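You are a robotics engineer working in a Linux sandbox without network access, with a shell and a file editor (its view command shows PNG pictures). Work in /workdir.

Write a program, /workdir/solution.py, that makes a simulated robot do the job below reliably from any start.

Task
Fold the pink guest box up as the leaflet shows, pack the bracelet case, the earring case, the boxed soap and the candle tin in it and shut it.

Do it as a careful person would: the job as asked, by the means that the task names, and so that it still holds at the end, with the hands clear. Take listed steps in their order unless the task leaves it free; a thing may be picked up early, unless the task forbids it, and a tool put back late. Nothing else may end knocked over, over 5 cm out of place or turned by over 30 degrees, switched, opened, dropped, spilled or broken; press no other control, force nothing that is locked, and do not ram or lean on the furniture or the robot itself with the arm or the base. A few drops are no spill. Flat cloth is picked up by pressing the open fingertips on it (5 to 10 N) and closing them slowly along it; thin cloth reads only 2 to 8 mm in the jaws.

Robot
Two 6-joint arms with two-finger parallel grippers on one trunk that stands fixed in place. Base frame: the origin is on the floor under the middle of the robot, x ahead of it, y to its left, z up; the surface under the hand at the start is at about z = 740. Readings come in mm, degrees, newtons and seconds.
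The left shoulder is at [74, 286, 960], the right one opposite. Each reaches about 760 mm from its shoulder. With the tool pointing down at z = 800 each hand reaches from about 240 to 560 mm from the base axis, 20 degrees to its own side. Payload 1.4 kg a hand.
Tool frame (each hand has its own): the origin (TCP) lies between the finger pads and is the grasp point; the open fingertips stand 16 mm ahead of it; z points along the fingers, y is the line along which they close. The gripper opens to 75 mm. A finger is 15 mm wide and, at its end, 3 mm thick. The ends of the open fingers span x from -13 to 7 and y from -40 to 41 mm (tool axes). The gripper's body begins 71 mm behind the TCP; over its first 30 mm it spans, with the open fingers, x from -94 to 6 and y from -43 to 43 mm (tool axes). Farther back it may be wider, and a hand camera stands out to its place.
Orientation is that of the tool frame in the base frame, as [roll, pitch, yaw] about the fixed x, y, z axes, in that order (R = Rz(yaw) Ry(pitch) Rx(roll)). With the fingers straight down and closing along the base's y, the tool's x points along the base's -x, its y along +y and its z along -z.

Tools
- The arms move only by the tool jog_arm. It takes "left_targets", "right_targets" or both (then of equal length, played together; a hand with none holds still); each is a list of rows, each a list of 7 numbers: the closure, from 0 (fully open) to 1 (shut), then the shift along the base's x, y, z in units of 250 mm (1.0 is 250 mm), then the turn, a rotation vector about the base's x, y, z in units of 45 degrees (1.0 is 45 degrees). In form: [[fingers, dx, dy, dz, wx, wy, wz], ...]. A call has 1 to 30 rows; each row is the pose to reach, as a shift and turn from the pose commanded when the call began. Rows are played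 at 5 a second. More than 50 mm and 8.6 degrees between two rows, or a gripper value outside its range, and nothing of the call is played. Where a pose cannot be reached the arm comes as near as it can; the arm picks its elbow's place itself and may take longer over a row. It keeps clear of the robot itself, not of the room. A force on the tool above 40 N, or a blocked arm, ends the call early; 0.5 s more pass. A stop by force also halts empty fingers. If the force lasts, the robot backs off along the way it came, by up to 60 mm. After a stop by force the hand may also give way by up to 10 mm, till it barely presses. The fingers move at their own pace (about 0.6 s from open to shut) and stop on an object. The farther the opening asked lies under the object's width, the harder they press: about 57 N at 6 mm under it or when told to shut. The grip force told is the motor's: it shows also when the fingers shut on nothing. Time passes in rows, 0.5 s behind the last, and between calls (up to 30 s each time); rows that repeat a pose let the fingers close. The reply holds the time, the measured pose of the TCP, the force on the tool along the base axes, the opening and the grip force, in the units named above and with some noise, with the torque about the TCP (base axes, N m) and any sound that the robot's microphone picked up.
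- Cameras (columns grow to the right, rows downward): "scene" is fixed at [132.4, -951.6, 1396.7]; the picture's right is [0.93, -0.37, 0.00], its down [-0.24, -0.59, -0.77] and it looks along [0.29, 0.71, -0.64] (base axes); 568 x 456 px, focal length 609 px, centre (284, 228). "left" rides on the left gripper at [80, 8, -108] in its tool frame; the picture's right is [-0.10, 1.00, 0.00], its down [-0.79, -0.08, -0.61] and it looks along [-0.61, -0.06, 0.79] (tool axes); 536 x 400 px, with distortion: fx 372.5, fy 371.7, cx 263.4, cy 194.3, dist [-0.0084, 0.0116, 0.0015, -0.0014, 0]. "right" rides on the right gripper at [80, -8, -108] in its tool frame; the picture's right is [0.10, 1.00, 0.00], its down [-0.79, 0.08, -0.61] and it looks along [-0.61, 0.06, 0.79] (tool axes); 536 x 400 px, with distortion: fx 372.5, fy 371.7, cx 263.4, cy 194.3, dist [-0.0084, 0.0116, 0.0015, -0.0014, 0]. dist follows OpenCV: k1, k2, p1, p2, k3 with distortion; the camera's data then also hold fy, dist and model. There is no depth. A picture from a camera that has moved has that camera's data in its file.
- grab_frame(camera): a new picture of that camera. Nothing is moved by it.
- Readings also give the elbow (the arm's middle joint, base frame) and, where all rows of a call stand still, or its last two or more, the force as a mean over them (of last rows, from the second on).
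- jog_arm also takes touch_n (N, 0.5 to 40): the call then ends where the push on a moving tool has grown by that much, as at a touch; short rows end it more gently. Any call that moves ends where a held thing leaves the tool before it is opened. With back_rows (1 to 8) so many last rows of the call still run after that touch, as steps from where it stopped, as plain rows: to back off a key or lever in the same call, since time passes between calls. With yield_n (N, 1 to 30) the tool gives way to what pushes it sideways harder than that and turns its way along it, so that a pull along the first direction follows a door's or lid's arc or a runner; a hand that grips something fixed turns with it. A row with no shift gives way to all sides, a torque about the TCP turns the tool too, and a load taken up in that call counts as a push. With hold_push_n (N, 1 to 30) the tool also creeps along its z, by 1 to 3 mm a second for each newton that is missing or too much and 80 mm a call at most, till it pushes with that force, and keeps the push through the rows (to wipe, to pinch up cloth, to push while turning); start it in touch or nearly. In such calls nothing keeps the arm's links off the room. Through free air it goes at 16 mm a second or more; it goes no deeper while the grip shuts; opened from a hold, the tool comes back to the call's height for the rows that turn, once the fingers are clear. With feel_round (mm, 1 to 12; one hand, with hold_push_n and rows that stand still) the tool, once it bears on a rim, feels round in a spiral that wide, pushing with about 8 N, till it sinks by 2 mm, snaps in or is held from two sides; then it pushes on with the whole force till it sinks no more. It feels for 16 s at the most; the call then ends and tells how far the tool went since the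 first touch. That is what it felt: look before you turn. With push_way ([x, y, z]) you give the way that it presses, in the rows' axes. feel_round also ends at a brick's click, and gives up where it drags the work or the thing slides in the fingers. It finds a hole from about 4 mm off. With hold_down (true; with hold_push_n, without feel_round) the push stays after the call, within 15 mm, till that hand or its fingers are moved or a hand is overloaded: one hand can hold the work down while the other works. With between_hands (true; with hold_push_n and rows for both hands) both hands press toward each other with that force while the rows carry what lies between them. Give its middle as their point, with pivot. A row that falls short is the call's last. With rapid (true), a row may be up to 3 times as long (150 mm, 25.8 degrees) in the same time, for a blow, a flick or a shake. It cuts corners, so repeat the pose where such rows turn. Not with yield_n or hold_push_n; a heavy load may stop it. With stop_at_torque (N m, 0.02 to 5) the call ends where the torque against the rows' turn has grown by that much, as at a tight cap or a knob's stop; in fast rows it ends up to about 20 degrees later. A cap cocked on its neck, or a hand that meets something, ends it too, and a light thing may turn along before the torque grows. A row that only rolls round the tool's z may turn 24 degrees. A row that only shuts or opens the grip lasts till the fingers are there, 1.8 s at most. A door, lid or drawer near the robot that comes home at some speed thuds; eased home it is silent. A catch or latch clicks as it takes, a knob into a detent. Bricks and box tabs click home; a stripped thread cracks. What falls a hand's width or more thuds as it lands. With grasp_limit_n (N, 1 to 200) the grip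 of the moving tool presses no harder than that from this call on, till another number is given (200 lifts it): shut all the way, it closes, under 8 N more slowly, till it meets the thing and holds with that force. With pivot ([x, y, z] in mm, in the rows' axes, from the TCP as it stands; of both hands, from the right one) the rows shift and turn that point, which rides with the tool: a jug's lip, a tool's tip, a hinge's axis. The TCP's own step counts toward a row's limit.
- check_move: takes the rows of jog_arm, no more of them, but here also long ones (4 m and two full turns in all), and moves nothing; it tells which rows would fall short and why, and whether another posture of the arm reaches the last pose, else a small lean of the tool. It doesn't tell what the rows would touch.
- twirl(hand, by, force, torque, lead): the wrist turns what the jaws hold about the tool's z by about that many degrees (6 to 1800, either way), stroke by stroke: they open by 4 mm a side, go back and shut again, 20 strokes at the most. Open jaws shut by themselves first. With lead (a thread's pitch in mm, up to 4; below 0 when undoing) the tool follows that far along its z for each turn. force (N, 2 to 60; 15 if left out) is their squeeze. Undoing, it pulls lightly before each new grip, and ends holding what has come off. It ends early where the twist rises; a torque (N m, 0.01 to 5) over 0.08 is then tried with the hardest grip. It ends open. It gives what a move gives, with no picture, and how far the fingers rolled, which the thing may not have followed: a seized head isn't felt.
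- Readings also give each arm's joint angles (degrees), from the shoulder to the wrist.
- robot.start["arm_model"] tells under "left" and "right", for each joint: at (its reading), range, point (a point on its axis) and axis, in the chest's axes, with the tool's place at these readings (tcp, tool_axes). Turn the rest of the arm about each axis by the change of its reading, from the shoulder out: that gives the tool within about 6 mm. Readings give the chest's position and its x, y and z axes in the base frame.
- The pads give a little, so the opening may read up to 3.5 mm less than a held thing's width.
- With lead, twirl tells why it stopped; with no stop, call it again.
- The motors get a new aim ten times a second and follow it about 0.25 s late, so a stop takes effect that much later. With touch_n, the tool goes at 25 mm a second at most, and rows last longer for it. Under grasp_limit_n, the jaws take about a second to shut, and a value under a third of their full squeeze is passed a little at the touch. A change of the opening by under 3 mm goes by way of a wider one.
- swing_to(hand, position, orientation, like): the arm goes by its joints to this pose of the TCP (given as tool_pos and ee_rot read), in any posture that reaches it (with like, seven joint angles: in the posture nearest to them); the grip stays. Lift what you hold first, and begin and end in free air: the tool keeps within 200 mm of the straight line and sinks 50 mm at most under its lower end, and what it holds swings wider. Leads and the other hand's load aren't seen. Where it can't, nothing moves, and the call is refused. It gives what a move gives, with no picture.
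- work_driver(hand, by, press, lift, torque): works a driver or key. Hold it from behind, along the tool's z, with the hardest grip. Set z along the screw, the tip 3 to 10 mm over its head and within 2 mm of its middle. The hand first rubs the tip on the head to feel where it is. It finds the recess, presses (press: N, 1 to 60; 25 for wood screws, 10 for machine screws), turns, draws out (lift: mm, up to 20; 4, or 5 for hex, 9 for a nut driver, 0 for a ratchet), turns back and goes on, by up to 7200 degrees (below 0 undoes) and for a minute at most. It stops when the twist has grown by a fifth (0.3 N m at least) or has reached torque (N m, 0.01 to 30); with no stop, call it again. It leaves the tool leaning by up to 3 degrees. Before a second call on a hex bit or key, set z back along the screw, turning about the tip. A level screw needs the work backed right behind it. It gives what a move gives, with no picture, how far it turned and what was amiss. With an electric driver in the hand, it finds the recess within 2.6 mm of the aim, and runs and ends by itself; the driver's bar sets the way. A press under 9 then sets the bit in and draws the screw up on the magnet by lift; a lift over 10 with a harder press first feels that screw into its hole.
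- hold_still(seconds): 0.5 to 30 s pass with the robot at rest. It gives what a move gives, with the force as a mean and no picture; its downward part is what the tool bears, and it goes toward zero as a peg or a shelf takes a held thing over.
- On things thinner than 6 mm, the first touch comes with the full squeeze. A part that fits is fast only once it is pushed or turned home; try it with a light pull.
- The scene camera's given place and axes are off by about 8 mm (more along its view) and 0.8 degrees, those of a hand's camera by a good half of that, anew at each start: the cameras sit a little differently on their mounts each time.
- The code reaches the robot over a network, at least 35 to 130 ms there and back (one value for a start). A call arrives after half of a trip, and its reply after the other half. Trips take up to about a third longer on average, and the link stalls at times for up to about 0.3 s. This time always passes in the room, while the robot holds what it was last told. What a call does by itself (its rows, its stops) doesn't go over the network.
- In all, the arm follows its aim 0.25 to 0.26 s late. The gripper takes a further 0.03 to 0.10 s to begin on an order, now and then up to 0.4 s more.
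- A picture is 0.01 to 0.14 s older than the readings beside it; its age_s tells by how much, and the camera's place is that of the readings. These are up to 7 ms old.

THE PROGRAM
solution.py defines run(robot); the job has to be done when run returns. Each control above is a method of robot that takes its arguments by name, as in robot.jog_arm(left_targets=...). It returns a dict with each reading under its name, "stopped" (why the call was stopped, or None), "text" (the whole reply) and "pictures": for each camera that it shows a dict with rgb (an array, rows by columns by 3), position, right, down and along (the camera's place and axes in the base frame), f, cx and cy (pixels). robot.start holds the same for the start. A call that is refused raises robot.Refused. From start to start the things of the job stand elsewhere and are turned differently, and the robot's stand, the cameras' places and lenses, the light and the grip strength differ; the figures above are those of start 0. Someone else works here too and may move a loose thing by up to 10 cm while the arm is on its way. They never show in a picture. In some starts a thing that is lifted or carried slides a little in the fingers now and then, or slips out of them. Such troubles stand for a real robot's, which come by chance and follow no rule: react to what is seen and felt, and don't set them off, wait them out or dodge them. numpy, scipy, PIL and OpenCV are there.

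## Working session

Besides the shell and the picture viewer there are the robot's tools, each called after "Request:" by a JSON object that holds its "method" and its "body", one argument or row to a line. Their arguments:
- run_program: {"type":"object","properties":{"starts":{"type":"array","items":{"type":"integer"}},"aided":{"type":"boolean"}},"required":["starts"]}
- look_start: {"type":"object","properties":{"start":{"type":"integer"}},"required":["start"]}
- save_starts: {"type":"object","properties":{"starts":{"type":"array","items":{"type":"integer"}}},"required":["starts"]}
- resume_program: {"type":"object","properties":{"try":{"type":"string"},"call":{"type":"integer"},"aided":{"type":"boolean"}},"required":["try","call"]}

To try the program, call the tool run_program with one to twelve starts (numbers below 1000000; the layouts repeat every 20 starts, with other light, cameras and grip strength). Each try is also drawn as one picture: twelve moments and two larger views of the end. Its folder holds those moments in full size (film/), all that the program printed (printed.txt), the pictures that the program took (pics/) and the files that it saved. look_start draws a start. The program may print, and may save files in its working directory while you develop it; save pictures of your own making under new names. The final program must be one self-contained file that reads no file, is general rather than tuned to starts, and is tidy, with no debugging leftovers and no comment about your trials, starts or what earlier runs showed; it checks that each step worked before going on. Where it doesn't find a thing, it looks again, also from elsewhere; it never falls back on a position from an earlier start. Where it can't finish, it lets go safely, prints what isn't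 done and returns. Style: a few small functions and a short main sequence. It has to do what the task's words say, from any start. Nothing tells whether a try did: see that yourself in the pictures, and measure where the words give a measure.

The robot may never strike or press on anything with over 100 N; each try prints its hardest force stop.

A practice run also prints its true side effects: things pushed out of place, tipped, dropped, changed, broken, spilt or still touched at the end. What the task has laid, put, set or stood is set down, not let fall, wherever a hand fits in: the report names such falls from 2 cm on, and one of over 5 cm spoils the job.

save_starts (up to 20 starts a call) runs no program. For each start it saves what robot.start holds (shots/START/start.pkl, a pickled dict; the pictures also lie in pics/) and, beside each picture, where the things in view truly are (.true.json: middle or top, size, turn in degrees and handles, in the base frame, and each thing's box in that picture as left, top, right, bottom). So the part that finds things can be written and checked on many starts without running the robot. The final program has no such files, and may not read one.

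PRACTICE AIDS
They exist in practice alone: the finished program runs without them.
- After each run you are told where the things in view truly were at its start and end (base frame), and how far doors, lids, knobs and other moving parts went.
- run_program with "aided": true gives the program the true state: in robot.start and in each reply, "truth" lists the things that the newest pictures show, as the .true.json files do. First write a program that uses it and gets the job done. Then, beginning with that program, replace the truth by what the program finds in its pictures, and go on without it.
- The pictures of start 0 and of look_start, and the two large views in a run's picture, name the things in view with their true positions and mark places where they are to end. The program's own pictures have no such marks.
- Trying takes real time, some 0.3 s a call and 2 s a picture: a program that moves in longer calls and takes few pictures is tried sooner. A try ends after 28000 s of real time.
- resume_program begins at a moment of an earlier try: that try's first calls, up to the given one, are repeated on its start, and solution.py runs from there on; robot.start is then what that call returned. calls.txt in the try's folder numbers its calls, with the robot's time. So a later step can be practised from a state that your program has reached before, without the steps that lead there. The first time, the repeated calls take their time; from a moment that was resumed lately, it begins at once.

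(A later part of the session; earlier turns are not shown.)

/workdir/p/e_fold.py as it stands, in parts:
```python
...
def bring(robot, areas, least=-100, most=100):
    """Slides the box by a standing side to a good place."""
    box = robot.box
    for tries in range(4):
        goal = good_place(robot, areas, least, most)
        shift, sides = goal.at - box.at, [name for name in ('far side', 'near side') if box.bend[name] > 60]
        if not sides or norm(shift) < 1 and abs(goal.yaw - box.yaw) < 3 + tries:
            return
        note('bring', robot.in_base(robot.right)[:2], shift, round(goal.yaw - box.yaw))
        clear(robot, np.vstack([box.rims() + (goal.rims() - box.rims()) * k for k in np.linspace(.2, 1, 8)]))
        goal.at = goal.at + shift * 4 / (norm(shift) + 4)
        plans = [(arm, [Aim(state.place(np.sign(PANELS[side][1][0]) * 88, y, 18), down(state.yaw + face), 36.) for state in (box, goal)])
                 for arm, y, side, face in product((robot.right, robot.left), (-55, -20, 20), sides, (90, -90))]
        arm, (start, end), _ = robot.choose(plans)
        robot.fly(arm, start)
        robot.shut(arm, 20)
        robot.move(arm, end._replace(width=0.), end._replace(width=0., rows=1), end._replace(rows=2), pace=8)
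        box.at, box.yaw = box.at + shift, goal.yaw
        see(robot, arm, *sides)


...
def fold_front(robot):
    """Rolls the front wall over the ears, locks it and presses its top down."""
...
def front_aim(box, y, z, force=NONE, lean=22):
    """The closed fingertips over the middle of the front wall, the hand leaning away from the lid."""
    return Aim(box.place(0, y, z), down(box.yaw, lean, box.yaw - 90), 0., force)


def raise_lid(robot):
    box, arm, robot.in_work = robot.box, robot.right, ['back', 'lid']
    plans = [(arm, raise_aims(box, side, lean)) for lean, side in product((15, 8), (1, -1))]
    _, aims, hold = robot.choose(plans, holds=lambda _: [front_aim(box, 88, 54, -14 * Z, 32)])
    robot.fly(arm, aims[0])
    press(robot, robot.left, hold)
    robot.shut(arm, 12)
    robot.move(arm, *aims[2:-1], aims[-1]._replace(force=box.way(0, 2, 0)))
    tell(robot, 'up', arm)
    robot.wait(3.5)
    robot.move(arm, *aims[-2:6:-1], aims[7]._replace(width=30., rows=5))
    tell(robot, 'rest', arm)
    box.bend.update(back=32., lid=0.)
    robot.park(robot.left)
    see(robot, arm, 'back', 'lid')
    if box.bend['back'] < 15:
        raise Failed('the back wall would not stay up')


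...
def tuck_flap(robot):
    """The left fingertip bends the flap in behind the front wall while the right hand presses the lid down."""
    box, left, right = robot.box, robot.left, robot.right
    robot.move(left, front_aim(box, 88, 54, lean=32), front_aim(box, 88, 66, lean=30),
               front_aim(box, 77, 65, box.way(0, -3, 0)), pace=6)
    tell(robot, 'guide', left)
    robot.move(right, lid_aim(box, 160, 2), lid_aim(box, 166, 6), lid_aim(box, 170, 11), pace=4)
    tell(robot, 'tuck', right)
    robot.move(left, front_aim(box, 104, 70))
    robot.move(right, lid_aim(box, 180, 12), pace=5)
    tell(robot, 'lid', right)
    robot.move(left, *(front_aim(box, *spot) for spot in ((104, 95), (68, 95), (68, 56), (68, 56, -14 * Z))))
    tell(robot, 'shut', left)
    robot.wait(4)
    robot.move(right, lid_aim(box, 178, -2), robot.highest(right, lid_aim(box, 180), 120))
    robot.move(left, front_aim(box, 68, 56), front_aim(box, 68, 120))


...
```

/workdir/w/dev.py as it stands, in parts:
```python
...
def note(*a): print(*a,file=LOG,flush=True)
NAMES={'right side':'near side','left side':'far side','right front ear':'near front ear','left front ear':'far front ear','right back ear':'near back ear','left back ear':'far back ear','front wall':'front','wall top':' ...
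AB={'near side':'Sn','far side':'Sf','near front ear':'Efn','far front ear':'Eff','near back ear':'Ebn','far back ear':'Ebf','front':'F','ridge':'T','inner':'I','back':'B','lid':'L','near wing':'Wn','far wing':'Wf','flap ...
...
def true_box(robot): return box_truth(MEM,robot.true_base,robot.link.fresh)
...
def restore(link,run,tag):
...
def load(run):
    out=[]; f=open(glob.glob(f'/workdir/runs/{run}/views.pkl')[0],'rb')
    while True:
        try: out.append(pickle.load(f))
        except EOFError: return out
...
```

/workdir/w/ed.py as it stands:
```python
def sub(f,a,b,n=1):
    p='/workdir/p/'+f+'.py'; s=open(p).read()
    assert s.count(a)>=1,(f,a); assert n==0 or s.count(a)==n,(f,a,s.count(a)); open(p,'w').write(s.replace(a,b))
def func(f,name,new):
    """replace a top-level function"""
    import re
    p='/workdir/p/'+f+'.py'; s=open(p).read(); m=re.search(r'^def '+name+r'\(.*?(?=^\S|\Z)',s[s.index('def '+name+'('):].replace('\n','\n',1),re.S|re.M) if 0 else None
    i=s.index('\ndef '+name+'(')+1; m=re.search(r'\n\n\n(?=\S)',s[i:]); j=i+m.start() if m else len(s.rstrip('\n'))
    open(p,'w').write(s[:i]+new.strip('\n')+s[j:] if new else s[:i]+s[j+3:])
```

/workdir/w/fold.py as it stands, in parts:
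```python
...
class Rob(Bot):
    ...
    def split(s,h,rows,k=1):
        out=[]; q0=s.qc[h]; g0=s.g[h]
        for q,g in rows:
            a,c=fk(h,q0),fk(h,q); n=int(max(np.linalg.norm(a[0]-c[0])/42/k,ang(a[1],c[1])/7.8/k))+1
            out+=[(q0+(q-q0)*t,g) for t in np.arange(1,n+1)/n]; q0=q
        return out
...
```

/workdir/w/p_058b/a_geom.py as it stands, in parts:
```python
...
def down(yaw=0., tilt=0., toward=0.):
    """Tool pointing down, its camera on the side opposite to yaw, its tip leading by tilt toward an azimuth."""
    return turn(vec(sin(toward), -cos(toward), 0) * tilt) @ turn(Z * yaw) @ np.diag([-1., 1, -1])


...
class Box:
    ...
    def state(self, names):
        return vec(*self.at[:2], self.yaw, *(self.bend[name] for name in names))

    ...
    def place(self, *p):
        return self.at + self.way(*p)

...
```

```bash
cd /workdir; for s in 163 166; do awk '/KEPT fold_front_ears/{p=1} p' runs/060_start$s/log.txt | cut -c1-160 | head -32; echo; done; grep -h " rolled " runs/060_start1{60,61,62,64,65,67,68,69,70,71}/log.txt | cut -c1-150
```

```text
KEPT fold_front_ears 487 949.6 cpu 241
491 see [56. 92.] -0.9 q0.49 err [9.9 0.5] 0.1 I=20/18 own 0.49/0.46 0.49/0.46 0.30/0.50
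493 see [47. 93.] -0.6 q0.77 err [0.7 1.4] 0.4 I=21/18 own 0.77/0.98
   press [-0.2 -4.1 -3.1]
498 rolled [46. 92.] -1  Sf=82 Eff=92 F=90 T=26 I=89 | l [ 33. 167.  42.] off [ 1. -8. 28.] w 34 g 10 f [-1.  4. 13.]
RETRY Failed('the inner wall did not roll in') ['attempt', 'fold_front', 'roll_front', 'lock_front']
499 retry [46. 92.] -1  Sf=83 Eff=87 F=61 T=21 I=44 
509 see [54. 93.] -1.2 q0.54 err [7.8 1.1] -0.2 F=67/49 I=27/65 own 0.51/0.43 0.51/0.43 0.54/0.38
511 see [54. 93.] -0.9 q0.54 err [7.8 1. ] 0.1 F=50/49 I=14/65 own 0.54/0.47 0.54/0.47 0.32/0.35
515 see [53. 93.] -1.6 q0.44 err [6.8 1.4] -0.6 F=74/49 I=-2/65 own 0.41/0.28 0.41/0.28 0.44/0.07
517 see [52. 90.] -1.7 q0.54 err [ 6.2 -2.4] -0.7 F=47/49 I=20/65 own 0.54/0.34 0.54/0.34 0.34/0.02
   press [-0.3 -5.1 -2.8]
521 rolled [46. 92.] -1  Efn=89 F=80 T=35 I=79 | l [ 41. 173.  48.] off [ 2.  2. 34.] w 39 g 3 f [ 3. -2. 15.]
RETRY Failed('the inner wall did not roll in') ['attempt', 'fold_front', 'roll_front', 'lock_front']
522 retry [46. 92.] -1  Efn=87 F=60 T=21 I=44 
532 see [54. 93.] -0.8 q0.65 err [7.9 0.7] 0.2 F=46/50 I=22/65 own 0.65/0.78
536 see [48. 93.] -0.8 q0.78 err [1.5 0.7] 0.2 F=48/50 I=20/65 own 0.78/0.75
   press [-0.8 -5.2 -3. ]
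540 rolled [46. 92.] -1  Sf=87 Efn=88 Eff=88 F=80 T=36 I=84 | l [ 34. 178.  48.] off [ 1.  4. 34.] w 28 g 5 f [-1.  4. 15.]
RETRY Failed('the inner wall did not roll in') ['attempt', 'fold_front', 'roll_front', 'lock_front']
541 retry [46. 92.] -1  Efn=86 Eff=87 F=59 T=20 I=45 
551 see [45. 91.] -0.6 q0.73 err [-0.9 -0.7] 0.4 F=49/50 I=19/65 own 0.73/0.86
555 see [47. 91.] -0.7 q0.70 err [ 1.2 -1.4] 0.3 F=46/50 I=22/65 own 0.70/0.79
   press [-0.1 -4.5 -3.1]
559 rolled [46. 92.] -1  Efn=88 Eff=88 F=79 T=36 I=83 | l [ 33. 178.  48.] off [ 0.  5. 34.] w 30 g 4 f [ 3. -1. 16.]
RETRY Failed('the inner wall did not roll in') ['attempt', 'fold_front', 'roll_front', 'lock_front']
560 retry [46. 92.] -1  Efn=87 Eff=87 F=61 T=21 I=45 
570 see [52. 94.] -0.9 q0.55 err [5.6 1.6] 0.1 F=48/50 I=22/65 own 0.55/0.73 0.55/0.73 0.53/0.64
572 see [49. 92.] -0.7 q0.70 err [3.2 0.4] 0.3 F=47/50 I=22/65 own 0.70/0.79
576 see [47. 91.] -1.0 q0.71 err [ 1.1 -1.3] -0.0 F=47/50 I=21/65 own 0.71/0.71
   press [-0.1 -5.3 -2.8]
580 rolled [46. 92.] -1  Efn=90 Eff=90 F=89 T=44 I=105 | l [ 36. 171.  21.] off [ 2. -2.  6.] w 30 g 1 f [ 5. -5.  3.]

KEPT fold_front_ears 259 565.3 cpu 128
263 see [-53.  18.] 0.5 q0.84 err [-1.8  2.6] 0.2 I=28/24 own 0.84/0.91
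   press [ 0.4 -3.8 -1.9]
268 rolled [-51.  16.] 0  Efn=90 Eff=90 F=89 T=34 I=116 | l [-66.  96.  22.] off [ 2. -4.  7.] w 28 g 2 f [ 6. -3.  3.]
270 shut [-52.  16.] 0  T=56 I=123 | l [-69. 105.   5.] off [ -0.  -1. -15.] w 8 g 54 f [ 3. -4. -7.]
271 down [-52.  17.] 0  T=60 I=119 | l [-68. 105.  -2.] off [ 1. -1. -4.] w 9 g 10 f [ 1. -1. 17.]
274 shut [-52.  17.] 0  T=56 I=123 | l [-68. 105.   9.] off [ 1. -1. -6.] w 8 g 54 f [ 5. -4. -0.]
275 down [-52.  17.] 0  T=60 I=119 | l [-68. 105.  -0.] off [ 1. -1. -2.] w 9 g 11 f [ 0. -1. 17.]
278 shut [-52.  17.] 0  T=56 I=123 | l [-68. 105.   2.] off [ 1. -1. -9.] w 8 g 53 f [ 3. -3. -0.]
279 down [-52.  17.] 0  T=60 I=119 | l [-67. 105.  -1.] off [ 1. -1. -3.] w 9 g 14 f [ 1. -2. 18.]
282 shut [-52.  17.] 0  T=57 I=123 | l [-69. 105.   5.] off [  0.  -1. -10.] w 8 g 52 f [ 3. -2. -1.]
283 down [-52.  17.] 0  Sn=90 T=60 I=119 | l [-68. 105.   1.] off [ 1. -1. -1.] w 9 g 14 f [-1.  1. 19.]
RETRY Failed('the tabs did not click home') ['attempt', 'fold_front', 'roll_front']
285 retry [-52.  17.] 0  Efn=87 Eff=88 F=52 T=34 I=71 
295 see [-52.  19.] 0.7 q0.78 err [0.  1.7] 0.4 F=48/52 I=60/105 own 0.78/0.59
299 see [-55.  16.] 0.8 q0.79 err [-2.4 -0.8] 0.5 F=52/52 I=57/105 own 0.79/0.78
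   press [-0.2 -4.1 -2.1]
303 rolled [-52.  17.] 0  Efn=89 Eff=91 F=75 T=22 I=100 | l [-46.  97.  27.] off [-0. -1. 13.] w 51 g 8 f [ 2. -1.  6.]
305 shut [-52.  17.] 0  Eff=89 F=79 T=4 I=118 | l [-46.  96.  19.] off [-0. -8. -1.] w 46 g 54 f [ 6. -3. -2.]
306 down [-52.  17.] 0  Efn=91 Eff=91 T=11 I=114 | l [-48.  94.   6.] off [ -2. -10.   4.] w 47 g 8 f [-2. -1. 20.]
309 shut [-52.  17.] 0  F=84 T=-1 I=128 | l [-49.  93.   9.] off [ -3. -11.  -6.] w 41 g 51 f [ 5. -4. -3.]
310 down [-52.  17.] 0  Sn=92 T=22 I=114 | l [-49.  92.  -4.] off [ -3. -12.  -6.] w 39 g 8 f [-3. -0. 18.]
313 shut [-52.  17.] 0  F=87 T=6 I=131 | l [-49.  94.   1.] off [ -3. -10. -10.] w 36 g 53 f [  7. -10.  -5.]
314 down [-52.  18.] 0  T=14 I=124 | l [-49.  94.  -3.] off [ -3. -10.  -5.] w 37 g 12 f [ 1. -3. 18.]
317 shut [-52.  18.] 1  T=8 I=129 | l [-50.  95.   1.] off [ -5.  -9. -14.] w 36 g 49 f [ 3. -6. -6.]
318 down [-52.  18.] 1  T=13 I=125 | l [-50.  95.  -3.] off [ -4. -10.  -5.] w 37 g 14 f [ 2. -4. 18.]
RETRY Failed('the tabs did not click home') ['attempt', 'fold_front', 'roll_front']
320 retry [-52.  18.] 1  Efn=89 Eff=88 F=56 T=19 I=74 
330 see [-53.  20.] 0.8 q0.86 err [-0.4  2. ] -0.5 F=48/52 I=51/94 own 0.86/0.90
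334 see [-54.  18.] 0.8 q0.83 err [-1.3 -0.1] -0.5 F=46/52 I=54/94 own 0.83/0.97
   press [ 1.2 -4.7 -1.5]
338 rolled [-52.  18.] 1  Eff=92 F=79 T=12 I=112 | l [-46.  98.  39.] off [-1. -1. 24.] w 44 g 6 f [ 0. -0. 10.]

309 rolled [-84. 104.] -0  Efn=90 Eff=90 F=90 T=98 I=43 | l [-98. 182.  25.] off [ 3. -4. 10.] w 29 g 3 f [-6.  4.  5.]
290 rolled [ 5. 54.] 0  Efn=90 Eff=90 F=89 T=97 I=45 | l [ -8. 133.  24.] off [ 2. -4.  9.] w 31 g 2 f [ 4. -5.  5.]
258 rolled [-61.  -6.] 4  Efn=89 Eff=89 F=89 T=96 I=65 | l [-82.  77.  23.] off [1. 1. 9.] w 20 g 16 f [-7.  7. 10.]
321 rolled [67. 51.] -1  Efn=90 Eff=90 F=88 T=97 I=47 | l [ 54. 132.  26.] off [ 1. -2. 11.] w 28 g 3 f [-6.  5.  6.]
318 rolled [-80. 106.] 0  Efn=90 Eff=90 F=89 T=97 I=40 | l [-70. 187.  31.] off [ 1. -3. 16.] w 28 g 6 f [ 1. -2.  7.]
331 rolled [-61.  81.] -1  Sn=90 Efn=90 Eff=90 F=88 T=97 I=39 | l [-76. 158.  27.] off [-0. -6. 12.] w 33 g 3 f [ 4. -3.  4.]
282 rolled [ 8. -7.] -2  Efn=90 Eff=90 F=89 T=97 I=41 | l [-4. 71. 27.] off [ 0. -2. 13.] w 32 g 3 f [ 3. -2.  7.]
275 rolled [-51.  28.] 0  Efn=90 Eff=90 F=88 T=97 I=42 | l [-67. 109.  26.] off [ 0. -4. 12.] w 30 g 2 f [ 0. -1.  6.]
259 rolled [-42.  -4.] 2  Sn=90 Efn=90 Eff=90 F=88 T=97 I=46 | l [-38.  76.  28.] off [ 0. -1. 13.] w 26 g 6 f [-1.  1.  6.]
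384 rolled [ 97. 143.] -2  Sf=90 Efn=90 Eff=92 F=90 T=98 I=55 | l [ 83. 224.  26.] off [ 0. -2. 12.] w 22 g 4 f [ 5. -3.  6.]
```

```bash
cd /workdir; for d in runs/060_start1* runs/058_start1*; do echo -n "${d: -3}: "; awk '/KEPT fold_back_ears/{p=1} / rolled /{if(p){print; exit}} p' $d/log.txt | grep -v " see " | grep " [TIF]=" | sed 's/|.*//' | awk '{s=$2":"; for(i=3;i<=NF;i++) if($i ~ /^[TIF]=/) s=s $i " "; printf "%s; ", s}'; echo; done
```

```text
160: held:T=3 ; held:T=7 I=4 ; held:T=29 I=23 ; at:T=9 ; pinch:I=8 ; rolled:F=90 T=98 I=43 ; 
161: held:T=3 ; held:T=6 I=3 ; held:T=28 I=23 ; at:T=8 ; pinch:I=8 ; rolled:F=89 T=97 I=45 ; 
162: held:T=7 I=3 ; held:T=36 I=21 ; at:T=12 I=7 ; rolled:F=89 T=96 I=65 ; 
163: held:T=7 ; edge:I=2 ; held:T=34 I=16 ; at:T=11 I=3 ; held:T=14 ; rolled:F=90 T=26 I=89 ; 
164: held:T=3 ; held:T=8 I=3 ; held:T=32 I=21 ; at:T=10 I=7 ; rolled:F=88 T=97 I=47 ; 
165: held:T=2 ; held:T=11 I=3 ; held:T=42 I=16 ; at:T=18 I=3 ; rolled:F=89 T=97 I=40 ; 
166: held:T=6 I=6 ; held:T=20 I=38 ; at:T=7 I=17 ; rolled:F=89 T=34 I=116 ; 
167: held:T=2 ; held:T=4 ; held:T=7 ; held:T=28 I=17 ; edge:T=8 I=4 ; held:T=29 I=19 ; at:T=9 I=6 ; rolled:F=88 T=97 I=39 ; 
168: edge:T=2 ; held:T=5 I=2 ; held:T=21 I=19 ; edge:T=6 I=4 ; held:T=25 I=20 ; at:T=8 I=6 ; rolled:F=89 T=97 I=41 ; 
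169: held:T=7 I=3 ; held:T=36 I=20 ; at:T=14 I=6 ; rolled:F=88 T=97 I=42 ; 
170: held:T=9 I=3 ; held:T=40 I=18 ; at:T=17 I=5 ; rolled:F=88 T=97 I=46 ; 
171: held:T=5 ; held:T=28 I=16 ; edge:T=8 I=3 ; held:T=34 I=17 ; at:T=11 I=4 ; held:T=13 ; rolled:F=90 T=98 I=55 ; 
141: held:T=3 ; held:T=27 I=15 ; edge:T=8 I=2 ; held:T=28 I=18 ; at:T=8 I=4 ; rolled:F=89 T=97 I=39 ; 
142: held:T=3 ; held:T=25 I=24 ; at:T=7 I=8 ; rolled:F=89 T=97 I=50 ; 
143: edge:T=8 I=4 ; held:T=29 I=20 ; at:T=10 I=5 ; rolled:F=88 T=97 I=45 ; 
144: held:T=3 ; held:T=6 I=3 ; held:T=25 I=20 ; at:T=8 I=6 ; rolled:F=88 T=97 I=44 ; 
147: held:T=3 ; held:T=8 ; held:T=33 I=17 ; at:T=11 I=4 ; rolled:F=88 T=97 I=46 ; 
148: held:T=2 I=-2 ; held:T=8 I=0 ; at:T=15 I=2 ; rolled:F=88 T=97 I=39 ; 
151: 
152: held:T=3 ; held:T=26 I=17 ; edge:T=7 I=4 ; held:T=31 I=21 ; at:T=10 ; pinch:I=6 ; rolled:F=90 T=98 I=44 ; 
153: held:T=7 ; held:T=28 I=16 ; edge:T=9 I=3 ; held:T=30 I=19 ; at:T=9 ; pinch:I=6 ; rolled:F=88 T=97 I=48 ; 
154: held:T=3 ; held:T=30 I=17 ; at:T=9 I=4 ; rolled:F=89 T=97 I=51 ; 
155: held:T=9 I=3 ; held:T=38 I=20 ; at:T=15 I=6 ; rolled:F=88 T=97 I=48 ; 
159: held:T=5 ; held:T=34 I=17 ; at:T=12 ; pinch:I=4 ; rolled:F=88 T=97 I=46 ; 
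```

```bash
cd /workdir; awk '/KEPT fold_sides/{p=1} /KEPT fold_front /{p=0} p' runs/060_start160/log.txt | grep -v "fit\|home" | cut -c1-150; grep -h "Eb[nf]=" runs/058_start147/log.txt | cut -c1-150 | tail -12
```

```text
KEPT fold_sides 199 427.6 cpu 126
bring [ 338.2 -122.7] [ 9.2 41.8  0. ] 1
206 see [-84. 105.] 0.2 q0.84 err [0.2 1.3] 0.3 Sf=90/89 Sn=89/89 own 0.84/0.79
211 see [-83. 104.] 0.1 q0.81 err [0.3 0.3] 0.2 Sf=90/89 Sn=90/89 Ebf=-41/-40 Ebn=-33/-32 own 0.81/0.89
   press [ 0.8  5.1 -3.9]
   ear 38 131
215 at [-84. 104.] -0  Sf=89 Eff=-40 Ebf=-40 | r [ 37. -14.  37.] off [2. 2. 3.] w 44 g 0 f [2. 2. 1.]
216 pinch [-84. 104.] -0   | r [ 34. -15.  35.] off [3. 1. 1.] w 3 g 20 f [2. 1. 0.]
217 top [-84. 104.] -0  Ebf=157 | r [-12.  58.  35.] off [-0.  3.  1.] w 3 g 21 f [4. 2. 1.]
   ear 33 -91
221 at [-84. 104.] -0   | r [-197.  -19.   35.] off [-0.  0.  1.] w 45 g 0 f [ 0. -1.  3.]
   closing 30 0.1
   closing 13 0.2
224 pinch [-84. 104.] -0  Ebn=-1 | r [-170.  -27.   33.] off [ 0. -1. -1.] w 2 g 24 f [ 2. -0. -1.]
225 top [-84. 104.] -0  Ebn=157 Ebf=91 | r [-151.   58.   33.] off [ 3.  3. -1.] w 3 g 23 f [2. 2. 1.]
KEPT fold_back_ears 230 524.1 cpu 143
in the way bracelet case
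237 at [-84. 104.] -0  Ebn=91 | l [-97. 379.   6.] off [ 1. -1.  2.] w 64 g 0 f [-0. -0.  1.]
238 shut [-84. 104.] -0   | l [-98. 380.   4.] off [-0. -1. -0.] w 39 g 26 f [-1. -1. -1.]
   seat [ 3.5  1.4 -4.3]
244 down [-84. 104.] -0   | l [ 99. 286.   6.] off [-4. -1.  2.] w 39 g 26 f [ 4. -2.  6.]
250 edge [-84. 105.] -0   | l [-91. 277.  -5.] off [ 1.  4. -4.] w 62 g 8 f [-2.  3. 17.]
252 held [-84. 105.] -0  Sf=86 T=3 | l [-90. 255.   1.] off [  1. -17.   3.] w 15 g 0 f [-4.  3. 14.]
257 see [-82. 106.] 0.5 q0.90 err [1.3 1. ] 0.6 I=4/3 own 0.90/0.97
260 edge [-84. 107.] -0   | l [-93. 277.  -5.] off [-1.  3. -3.] w 63 g 14 f [ 4. -0. 16.]
262 held [-84. 106.] -0  T=7 I=4 | l [-91. 258.   1.] off [  1. -16.   2.] w 13 g 0 f [ 2. -1. 15.]
267 see [-83. 105.] 0.3 q0.83 err [ 0.5 -0.4] 0.3 I=11/10 own 0.83/0.95
270 edge [-84. 108.] -0   | l [-92. 278.  -5.] off [ 0.  5. -3.] w 62 g 13 f [-3.  3. 17.]
272 held [-84. 104.] -0  T=29 I=23 | l [-93. 268.  13.] off [-1. -5. 14.] w 52 g 14 f [-1.  2. 15.]
278 see [-84. 105.] 0.2 q0.85 err [0.1 1.4] 0.3 I=19/18 own 0.85/0.97
282 see [-82. 105.] 0.3 q0.76 err [1.7 0.9] 0.3 Sf=88/86 Sn=91/89 Eff=-40/-40 Efn=-35/-34 own 0.76/0.75
   press [ 0.7 -3.7 -0.7]
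   ear 37 -129
286 at [-84. 104.] -0  T=9 | l [ 40. 225.  40.] off [ 4. -1.  6.] w 45 g 0 f [-0. -2.  3.]
287 pinch [-84. 104.] -0  I=8 | l [ 35. 227.  35.] off [4. 1. 1.] w 2 g 19 f [ 8. -5.  1.]
288 top [-84. 104.] -0  Sf=90 Eff=150 | l [-17. 153.  36.] off [-2. -3.  2.] w 2 g 18 f [ 1. -1.  2.]
   ear 28 61
292 at [-84. 104.] -0   | l [-196.  225.   36.] off [ 2. -1.  2.] w 45 g 0 f [1. 0. 2.]
   closing 22 1.0
294 pinch [-84. 104.] -0  Efn=29 Eff=86 | l [-148.  232.   35.] off [1. 3. 1.] w 2 g 50 f [ 1.  1. -0.]
295 top [-84. 104.] -0  Efn=150 | l [-146.  150.   34.] off [ 3. -5.  0.] w 2 g 24 f [-2.  2. -2.]
KEPT fold_front_ears 300 679.5 cpu 167
304 see [-85. 104.] -0.1 q0.87 err [-1.6  0.5] -0.1 I=20/18 own 0.87/0.95
   press [ 2.  -3.3  0.8]
309 rolled [-84. 104.] -0  Efn=90 Eff=90 F=90 T=98 I=43 | l [-98. 182.  25.] off [ 3. -4. 10.] w 29 g 3 f [-6.  4.  5.]
311 shut [-84. 104.] -0  T=70 I=110 | l [-100.  190.   18.] off [-0. -2. -2.] w 8 g 57 f [ 2. -1. -1.]
   ! 312 ['heard: click, click']
312 down [-84. 104.] -0  T=86 I=95 | l [-98. 192.  -4.] off [ 2. -0. -6.] w 9 g 11 f [ 1. -1. 15.]
   press [-0.5  1.3 -5.3]
322 see [-83. 103.] 0.5 q0.71 err [ 1.  -0.9] 0.6 F=87/90 own 0.71/0.35 0.71/0.35 0.60/0.22
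117 top [-3. -1.] 0  Sn=149 Efn=-36 Ebn=-36 | r [-10. -65.  20.] off [ 3. -1.  1.] w 75 g 3 f [-8. -2. 16.]
124 see [-2.  1.] -0.1 q0.82 err [0.7 2.2] -0.5 Sn=91/91 Efn=-37/-37 Ebn=-35/-36 own 0.82/0.83
157 top [-62.  34.] -1  Sf=150 Eff=-39 Ebf=-39 | r [-56. -32.  14.] off [-4. -2. -4.] w 75 g 0 f [ 8.  1. 16.]
164 see [-62.  34.] -1.0 q0.90 err [0.6 0.2] -0.3 Sf=92/91 Eff=-34/-35 Ebf=-33/-32 own 0.90/0.90
175 see [-79.  40.] -0.7 q0.85 err [ 0.9 -0.2] -0.1 Sf=93/91 Sn=89/89 Ebf=-32/-32 Ebn=-36/-36 own 0.85/0.96
179 at [-80.  40.] -1  Sf=91 Eff=-35 Ebf=-32 | r [ 34. -83.  38.] off [1. 2. 4.] w 45 g 0 f [ 1. -0.  1.]
181 top [-80.  40.] -1  Ebf=157 | r [-10.  -8.  35.] off [-2.  2.  1.] w 2 g 23 f [-3. -1.  1.]
188 pinch [-80.  40.] -1  Ebn=-28 | r [-155.  -88.   32.] off [-8. -4. -2.] w 0 g 16 f [-2. -0. -0.]
193 see [-78.  39.] -0.8 q0.77 err [ 1.9 -0.9] -0.1 Sn=72/73 Ebn=-28/-28 own 0.77/0.65
197 pinch [-80.  39.] -1  Sn=89 Ebn=-4 | r [-170.  -88.   33.] off [-0.  2. -1.] w 2 g 24 f [-0.  1.  1.]
198 top [-80.  39.] -1  Ebn=157 Ebf=90 | r [-149.   -8.   33.] off [ 1.  1. -1.] w 2 g 24 f [2. 3. 0.]
250 at [-52.  83.] -2  Ebn=90 T=11 I=4 | l [ 60. 204.  38.] off [ 1. -1.  4.] w 45 g 0 f [ 2. -0.  2.]
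```

```bash
cd /workdir; cat > w/tl.py <<'E'
"""timeline of bends in the views: tl.py RUN AB..."""
import sys,os; os.chdir('/tmp/x'); sys.path.insert(0,'/workdir/w')
from dev import *
for run in sys.argv[1].split(','):
  for ab in sys.argv[2:]:
    key='pink guest box '+next(k for k,v in NAMES.items() if AB[v]==ab); last=None; s=''; prev=0
    for e in load(run):
        if key in e['fresh']:
            v=e['truth'][key]['now']
            if last is None or abs(v-last)>2.5: s+=f" ({prev}){e['call']}:{v:.0f}"; last=v
            prev=e['call']
    print(run[-3:],ab,s)
E
python w/tl.py $(ls runs | grep "^060\|058_start1\(44\|47\|48\)" | tr '\n' ',' | sed 's/,$//') Ebf Ebn | awk '{s=$1" "$2; p=0; for(i=3;i<=NF;i++){split($i,a,":"); if(a[2]>60)p=1; if(p) s=s" "$i}; print s}'; grep KEPT runs/060_start160/log.txt | cut -d' ' -f2,3 | tr '\n' ' '
```

```text
144 Ebf (220)242:91 (585)602:104 (643)650:117 (650)654:104
144 Ebn (246)268:90 (375)382:77 (382)387:72 (585)602:90 (643)650:102 (650)652:135 (652)654:90
147 Ebf (175)191:90
147 Ebn (193)208:90
148 Ebf (187)205:90 (331)336:72
148 Ebn (207)225:90
160 Ebf (211)255:90 (304)341:72
160 Ebn (211)232:91
161 Ebf (205)262:90
161 Ebn (207)235:90
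162 Ebf (186)282:90
162 Ebn (184)213:91
163 Ebf (360)374:91
163 Ebn (376)394:90
164 Ebf (217)231:91
164 Ebn (233)250:90
165 Ebf (201)227:90 (516)524:82 (524)545:90
165 Ebn (201)221:91
166 Ebf (193)239:90
166 Ebn (193)222:90
167 Ebf (219)279:90
167 Ebn (219)246:90
168 Ebf (178)190:90
168 Ebn (192)210:90
169 Ebf (191)222:90
169 Ebn (193)220:90
170 Ebf (173)201:90
170 Ebn (173)193:90
171 Ebf (227)239:90
171 Ebn (241)252:90
get_ready 59 find_items 91 fold_sides 199 fold_back_ears 230 fold_front_ears 300 fold_front 322 fold_wings_and_flap 454 failed 567 
```

```bash
cd /workdir; python - <<'E'
import sys; sys.path.insert(0,'/workdir/w')
from ed import *
sub('e_fold',"""        plans = [(arm, [Aim(state.place(np.sign(PANELS[side][1][0]) * 88, y, 18), down(state.yaw + face), 36.) for state in (box, goal)])
                 for arm, y, side, face in product((robot.right, robot.left), (-55, -20, 20), sides, (90, -90))]
""","""        spots = (-55, 90), (-34, -90), (-20, 90), (-10, -90), (20, 90), (20, -90)  # the fingers keep off the ears
        plans = [(arm, [Aim(state.place(np.sign(PANELS[side][1][0]) * 88, y, 18), down(state.yaw + face), 36.) for state in (box, goal)])
                 for arm, (y, face), side in product((robot.right, robot.left), spots, sides)]
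""")
sub('e_fold',"front_aim(box, 88, 54, -14 * Z, 32)","front_aim(box, 84.5, 54, -14 * Z, 32)",2)
sub('e_fold',"front_aim(box, 88, 54, lean=32), front_aim(box, 88, 66, lean=30)","front_aim(box, 84.5, 54, lean=32), front_aim(box, 86, 66, lean=30)")
E
cat > w/exp_roll.py <<'E'
import dev
from dev import *
def piecewise(r):
    move=r.move
    def m(arm,*aims,**kw):
        if len(aims)<15: return move(arm,*aims,**kw)
        FINE[0]=-1
        for k in range(0,len(aims),2):
            move(arm,*aims[k:k+2],**kw); b=true_box(r)[3]; n=r.now(arm)
            note('  roll',k,*(f'{AB[c]}={b.get(c,-99):.0f}' for c in ('front','ridge','inner')),(n.p-r.box.at).round(0)[1:],(n.p-arm.aim.p).round(0)[1:],round(n.width),vec(*r.reading['left_ft_force']).round(0)[1:])
        FINE[0]=1.5
    r.move=m
E
cat > solution.py <<'E'
import sys; sys.path.insert(0,'/workdir/w'); import dev, exp_roll
def run(link):
    r=dev.restore(link,'060_start166','fold_front_ears'); exp_roll.piecewise(r)
    try: dev.fold_front(r)
    except dev.Failed as e: dev.note(repr(e))
E
```

```text
(no output)
```

Request:
{"method": "resume_program", "body": {
  "try": "060_start166",
  "call": 259,
  "aided": true
}}

```text
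start 166: the program ran to its end; ended at 634 s after 38 calls; force stops 0; side effects: none; picture: runs/061_start166/film.png
truly, at the start (base frame, mm): pink guest box middle [448.0, -28.0, 750.0], turned 179.0 degrees; bracelet case middle [542.0, 348.0, 760.0], turned -179.0 degrees; pink guest box inside top [448.0, -30.0, 752.0], turned 179.0 degrees; earring case middle [311.0, 179.0, 762.0], turned -176.0 degrees; boxed soap middle [405.0, 372.0, 760.0], turned 118.0 degrees; candle tin middle [414.0, -431.0, 762.0], turned -20.0 degrees; pink guest box right side middle [335.0, -26.0, 750.0], turned to 0.0 degrees (shut 90.0, open 0.0); pink guest box right back ear middle [333.0, -143.0, 750.0], turned to 0.0 degrees (shut 90.0, open 0.0); pink guest box right front ear middle [338.0, 92.0, 750.0], turned to -0.0 degrees (shut 90.0, open 0.0); pink guest box back wall middle [446.0, -146.0, 750.0], turned to -0.0 degrees (shut 90.0, open 0.0); packing board middle [448.0, -50.0, 744.0], turned -91.0 degrees; pink guest box right lid wing middle [341.0, -260.0, 750.0], turned to 0.0 degrees (shut 90.0, open 0.0); pink guest box inner wall middle [452.0, 150.0, 750.0], turned to 0.0 degrees (shut 90.0, open 0.0); pink guest box wall top middle [451.0, 120.0, 750.0], turned to -0.0 degrees (shut 90.0, open 0.0); pink guest box front wall middle [451.0, 90.0, 750.0], turned to -0.0 degrees (shut 90.0, open 0.0); pink guest box lid middle [443.0, -259.0, 750.0], turned to 0.0 degrees (shut 90.0, open 0.0)
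truly, at the end (base frame, mm): pink guest box middle [399.0, -8.0, 751.0], turned 178.0 degrees; bracelet case middle [542.0, 348.0, 760.0], turned -179.0 degrees; pink guest box inside top [399.0, -10.0, 752.0], turned 178.0 degrees; boxed soap middle [405.0, 372.0, 760.0], turned 118.0 degrees; candle tin middle [414.0, -431.0, 762.0], turned -20.0 degrees; pink guest box wall top middle [402.0, 80.0, 804.0], turned to 88.9 degrees (shut 90.0, open 0.0); pink guest box lid middle [390.0, -239.0, 750.0], turned to 0.1 degrees (shut 90.0, open 0.0); pink guest box right lid wing middle [288.0, -239.0, 751.0], turned to 0.1 degrees (shut 90.0, open 0.0); pink guest box right side middle [313.0, -5.0, 777.0], turned to 90.1 degrees (shut 90.0, open 0.0); pink guest box inner wall middle [402.0, 77.0, 778.0], turned to 90.3 degrees (shut 90.0, open 0.0); pink guest box front wall middle [402.0, 84.0, 777.0], turned to 89.5 degrees (shut 90.0, open 0.0); pink guest box lid flap middle [386.0, -348.0, 751.0], turned to 0.0 degrees (shut 90.0, open 0.0); pink guest box right back ear middle [339.0, -95.0, 777.0], turned to 89.3 degrees (shut 90.0, open 0.0); pink guest box back wall middle [395.0, -126.0, 751.0], turned to -0.1 degrees (shut 90.0, open 0.0); pink guest box left lid wing middle [493.0, -247.0, 751.0], turned to 0.0 degrees (shut 90.0, open 0.0); pink guest box left side middle [485.0, -11.0, 777.0], turned to 90.6 degrees (shut 90.0, open 0.0)
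truly, parts that move: pink guest box right side turns from 90 (shut) to 0 (open) degrees: 0 at the start, 0 to 160.3 on the way, 90.1 at the end; pink guest box right back ear turns from 90 (shut) to 0 (open) degrees: 0 at the start, -75.9 to 156.2 on the way, 89.3 at the end; pink guest box right front ear turns from 90 (shut) to 0 (open) degrees: -0 at the start, -75.9 to 149.6 on the way, 89.6 at the end; pink guest box back wall turns from 90 (shut) to 0 (open) degrees: -0 at the start, -0.1 to 0.5 on the way, -0.1 at the end; pink guest box right lid wing turns from 90 (shut) to 0 (open) degrees: 0 at the start, 0 to 0.1 on the way, 0.1 at the end; pink guest box inner wall turns from 90 (shut) to 0 (open) degrees: 0 at the start, -0.9 to 109.5 on the way, 90.3 at the end; pink guest box wall top turns from 90 (shut) to 0 (open) degrees: -0 at the start, -0 to 97.4 on the way, 88.9 at the end; pink guest box front wall turns from 90 (shut) to 0 (open) degrees: -0 at the start, -0.3 to 90.5 on the way, 89.5 at the end
```

```bash
cd /workdir; cut -c1-150 runs/061_start166/log.txt | head -28; sed -i 's/060_start166/060_start170/' solution.py; grep "KEPT fold_front_ears" runs/060_start1{70,63}/log.txt
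```

```text
263 see [-51.  22.] -0.7 q0.85 err [-1.2  2.7] 0.0 I=18/14 own 0.85/0.85
   press [ 0.8 -3.4 -1.9]
  roll 0 F=-0 T=10 I=4 [201.   5.] [-5.  2.] 0 [2. 1.]
  roll 2 F=0 T=12 I=5 [199.   8.] [-3. -5.] 0 [ 2. -2.]
  roll 4 F=5 T=18 I=8 [194.  25.] [ 1. -6.] 0 [ 2. -1.]
  roll 6 F=9 T=23 I=11 [185.  39.] [ 3. -6.] 0 [ 2. -3.]
  roll 8 F=14 T=27 I=14 [175.  50.] [ 6. -6.] 0 [ 1. -0.]
  roll 10 F=17 T=33 I=17 [163.  60.] [ 8. -6.] 0 [ 2. -1.]
  roll 12 F=27 T=41 I=18 [151.  68.] [4. 0.] 17 [3. 2.]
  roll 14 F=40 T=42 I=17 [139.  70.] [-0.  4.] 36 [3. 2.]
  roll 16 F=51 T=40 I=16 [131.  67.] [-1.  5.] 58 [1. 3.]
  roll 18 F=62 T=40 I=16 [116.  69.] [-0.  3.] 57 [1. 1.]
  roll 20 F=74 T=37 I=14 [99. 70.] [-3.  3.] 57 [ 2. -1.]
  roll 22 F=85 T=33 I=12 [85. 69.] [-3.  5.] 56 [2. 1.]
  roll 24 F=90 T=38 I=14 [76. 65.] [-8.  5.] 57 [1. 1.]
  roll 26 F=90 T=49 I=17 [72. 61.] [-7.  7.] 54 [1. 3.]
  roll 28 F=88 T=75 I=18 [72. 49.] [-6.  1.] 52 [1. 2.]
  roll 30 F=85 T=91 I=20 [74. 40.] [-2.  4.] 46 [1. 6.]
  roll 32 F=87 T=92 I=28 [75. 36.] [-2. 12.] 36 [0. 6.]
  roll 34 F=89 T=97 I=52 [79. 27.] [-3. 12.] 24 [-0.  6.]
284 rolled [-49.  19.] -1  Sn=90 Efn=90 Eff=90 Ebn=89 Ebf=90 F=89 T=97 I=52 | l [-64. 100.  27.] off [ 0. -3. 12.] w 24 g 3 f [ 5. -0.  6.]
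286 shut [-49.  19.] -1  T=71 I=110 | l [-64. 107.   8.] off [  0.  -2. -12.] w 8 g 53 f [ 3. -2. -5.]
   ! 287 ['heard: click, click']
287 down [-49.  19.] -1  T=82 I=98 | l [-63. 108.  -3.] off [ 2. -2. -5.] w 9 g 10 f [ 3. -2. 19.]
   press [-1.   1.1 -4.4]
297 see [-51.  18.] -0.6 q0.86 err [-1.7 -0.8] 0.1 F=85/90 own 0.86/0.09 0.86/0.09 0.69/0.09
runs/060_start170/log.txt:KEPT fold_front_ears 250 530.8 cpu 118
runs/060_start163/log.txt:KEPT fold_front_ears 487 949.6 cpu 241
```

```bash
cd /workdir; for d in runs/060_start1* runs/058_start1*; do echo -n "${d: -3}: "; awk '/KEPT fold_back_ears/{p=1} /   ear/{if(p)exit} p' $d/log.txt | awk '/ edge /{match($0,/off \[[^]]*\] w [0-9]*/); s=substr($0,RSTART+4,RLENGTH-4); gsub(/ +/," ",s); gsub(/\./,"",s); printf "%s ", s} / held /{s=""; for(i=3;i<=NF;i++) if($i ~ /^[TI]=/) s=s $i " "; printf "%s; ", s}'; echo; done; echo; for d in runs/060_start1*; do echo -n "${d: -3}: "; awk '/KEPT fold_front_ears/{exit} 1' $d/log.txt | grep -o "top .*S[nf]=1[0-9]*\|S[nf]=[0-9]*/[5-9][0-9]" | sed 's/top.* S/S/; s/=[0-9]*\//:/' | tr '\n' ' '; echo; done
```

```text
160: [ 1 4 -4] w 62 T=3 ; [-1 3 -3] w 63 T=7 I=4 ; [ 0 5 -3] w 62 T=29 I=23 ; 
161: [-1 4 -2] w 62 T=3 ; [-0 4 -2] w 61 T=6 I=3 ; [ 0 3 -2] w 63 T=28 I=23 ; 
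162: [ 0 4 -1] w 66 T=7 I=3 ; [ 1 4 -1] w 63 T=36 I=21 ; 
163: [ 0 4 -1] w 63 T=7 ; [-1 2 -2] w 65 ; [ 0 3 -2] w 65 ; [-0 3 -2] w 63 T=34 I=16 ; 
164: [-1 3 -1] w 62 T=3 ; [ 0 5 -1] w 64 T=8 I=3 ; [-0 4 -1] w 64 T=32 I=21 ; 
165: [-1 3 -2] w 66 T=2 ; [ 1 2 -3] w 64 T=11 I=3 ; [ 3 3 -2] w 67 T=42 I=16 ; 
166: [-1 3 -2] w 63 T=6 I=6 ; [ 1 4 -2] w 64 T=20 I=38 ; 
167: [-0 3 -3] w 64 T=2 ; [-1 4 -3] w 63 T=4 ; [-1 4 -3] w 64 T=7 ; [-0 2 -3] w 63 T=28 I=17 ; [-1 4 -3] w 61 T=29 I=19 ; 
168: [-0 3 -0] w 65 ; [0 5 0] w 65 T=5 I=2 ; [-0 5 0] w 65 T=21 I=19 ; [-1 4 0] w 68 T=25 I=20 ; 
169: [-1 5 -2] w 63 ; [-1 4 -2] w 63 T=7 I=3 ; [-2 3 -3] w 64 T=36 I=20 ; 
170: [-1 3 -3] w 62 T=9 I=3 ; [-0 3 -3] w 64 T=40 I=18 ; 
171: [-1 4 -2] w 63 T=5 ; [-1 3 -3] w 65 T=28 I=16 ; [-2 3 -2] w 65 T=34 I=17 ; 
141: [ 0 4 -2] w 64 T=3 ; [ 0 4 -2] w 63 T=27 I=15 ; [-0 5 -2] w 64 T=28 I=18 ; 
142: [-0 4 -1] w 67 T=3 ; [-0 3 -1] w 64 T=25 I=24 ; 
143: [ 0 1 -2] w 63 [-1 2 -1] w 64 ; [-2 3 -2] w 64 T=29 I=20 ; 
144: [ 0 3 -1] w 63 T=3 ; [-0 3 -1] w 65 T=6 I=3 ; [-0 3 -1] w 65 T=25 I=20 ; 
147: [-1 3 -3] w 65 T=3 ; [ 1 3 -3] w 64 T=8 ; [-1 4 -4] w 64 T=33 I=17 ; 
148: [ 1 4 -0] w 66 T=2 I=-2 ; [-2 2 -0] w 66 T=8 I=0 ; [-1 3 -0] w 66 ; [-1 4 -0] w 69 
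151: 
152: [-1 3 -2] w 66 T=3 ; [ 1 3 -2] w 64 T=26 I=17 ; [-2 4 -2] w 65 T=31 I=21 ; 
153: [ 0 4 -1] w 64 T=7 ; [ 1 4 -1] w 64 T=28 I=16 ; [-0 3 -1] w 64 T=30 I=19 ; 
154: [ 0 3 -1] w 65 T=3 ; [-0 4 -1] w 64 T=30 I=17 ; 
155: [-1 3 -1] w 63 T=9 I=3 ; [-0 4 -1] w 64 T=38 I=20 ; 
159: [ 0 3 -2] w 62 T=5 ; [-0 3 -2] w 67 T=34 I=17 ; 

160: Sn=148 Sn:91 Sn:89 Sf=152 Sf:93 Sf:89 Sn:89 Sf:89 Sn:89 Sf:86 Sn:89 
161: Sf=152 Sf:93 Sf:89 Sn=153 Sn:90 Sf:91 Sn:90 Sf:91 Sn:90 Sf:83 Sn:90 
162: Sn=144 Sn:86 Sn:86 Sn:86 Sf=145 Sf:87 Sf:87 Sn:86 Sf:86 Sn:86 
163: Sf=145 Sf:86 Sf:86 Sf:87 Sf:87 Sf:87 Sn=150 Sn:92 Sf:87 Sn:92 Sf:87 Sn:92 Sn:82 Sf:73 Sn:89 Sn:82 Sf:78 Sn:82 
164: Sf=148 Sf:92 Sf:86 Sf:88 Sf:88 Sn=148 Sn:91 Sf:90 Sn:91 Sf:90 Sn:91 Sn:82 Sf:75 Sn:91 Sn:83 Sn:83 
165: Sn=148 Sn:90 Sn:89 Sf=143 Sf:86 Sf:86 Sn:89 Sf:86 Sn:89 Sf:86 Sn:90 Sf:86 Sn:90 Sn:85 
166: Sn=148 Sn:91 Sn:88 Sf=151 Sf:93 Sf:93 Sn:88 Sf:87 Sn:90 
167: Sn=147 Sn:88 Sn:88 Sf=151 Sf:92 Sf:91 Sn:88 Sf:91 Sn:88 Sf:85 Sn:89 Sf:85 Sn:89 
168: Sf=149 Sf:92 Sf:90 Sn=148 Sn:90 Sf:91 Sn:90 Sf:91 Sn:90 Sn:82 Sf:82 Sn:90 Sn:82 
169: Sn=150 Sn:92 Sn=161 Sn:96 Sn:89 Sf=148 Sf:89 Sf:89 Sn:89 Sf:87 Sn:89 
170: Sn=149 Sn:92 Sn:88 Sf=148 Sf:91 Sf:91 Sn:88 Sf:86 Sn:89 
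171: Sf=141 Sf:84 Sf:84 Sf:84 Sf:84 Sn=149 Sn:91 Sf:84 Sn:91 Sf:84 Sn:91 Sn:82 Sf:84 Sn:90 Sf:84 Sn:90 Sn:90 Sf:85 Sn:91 Sf:77 Sn:91 
```

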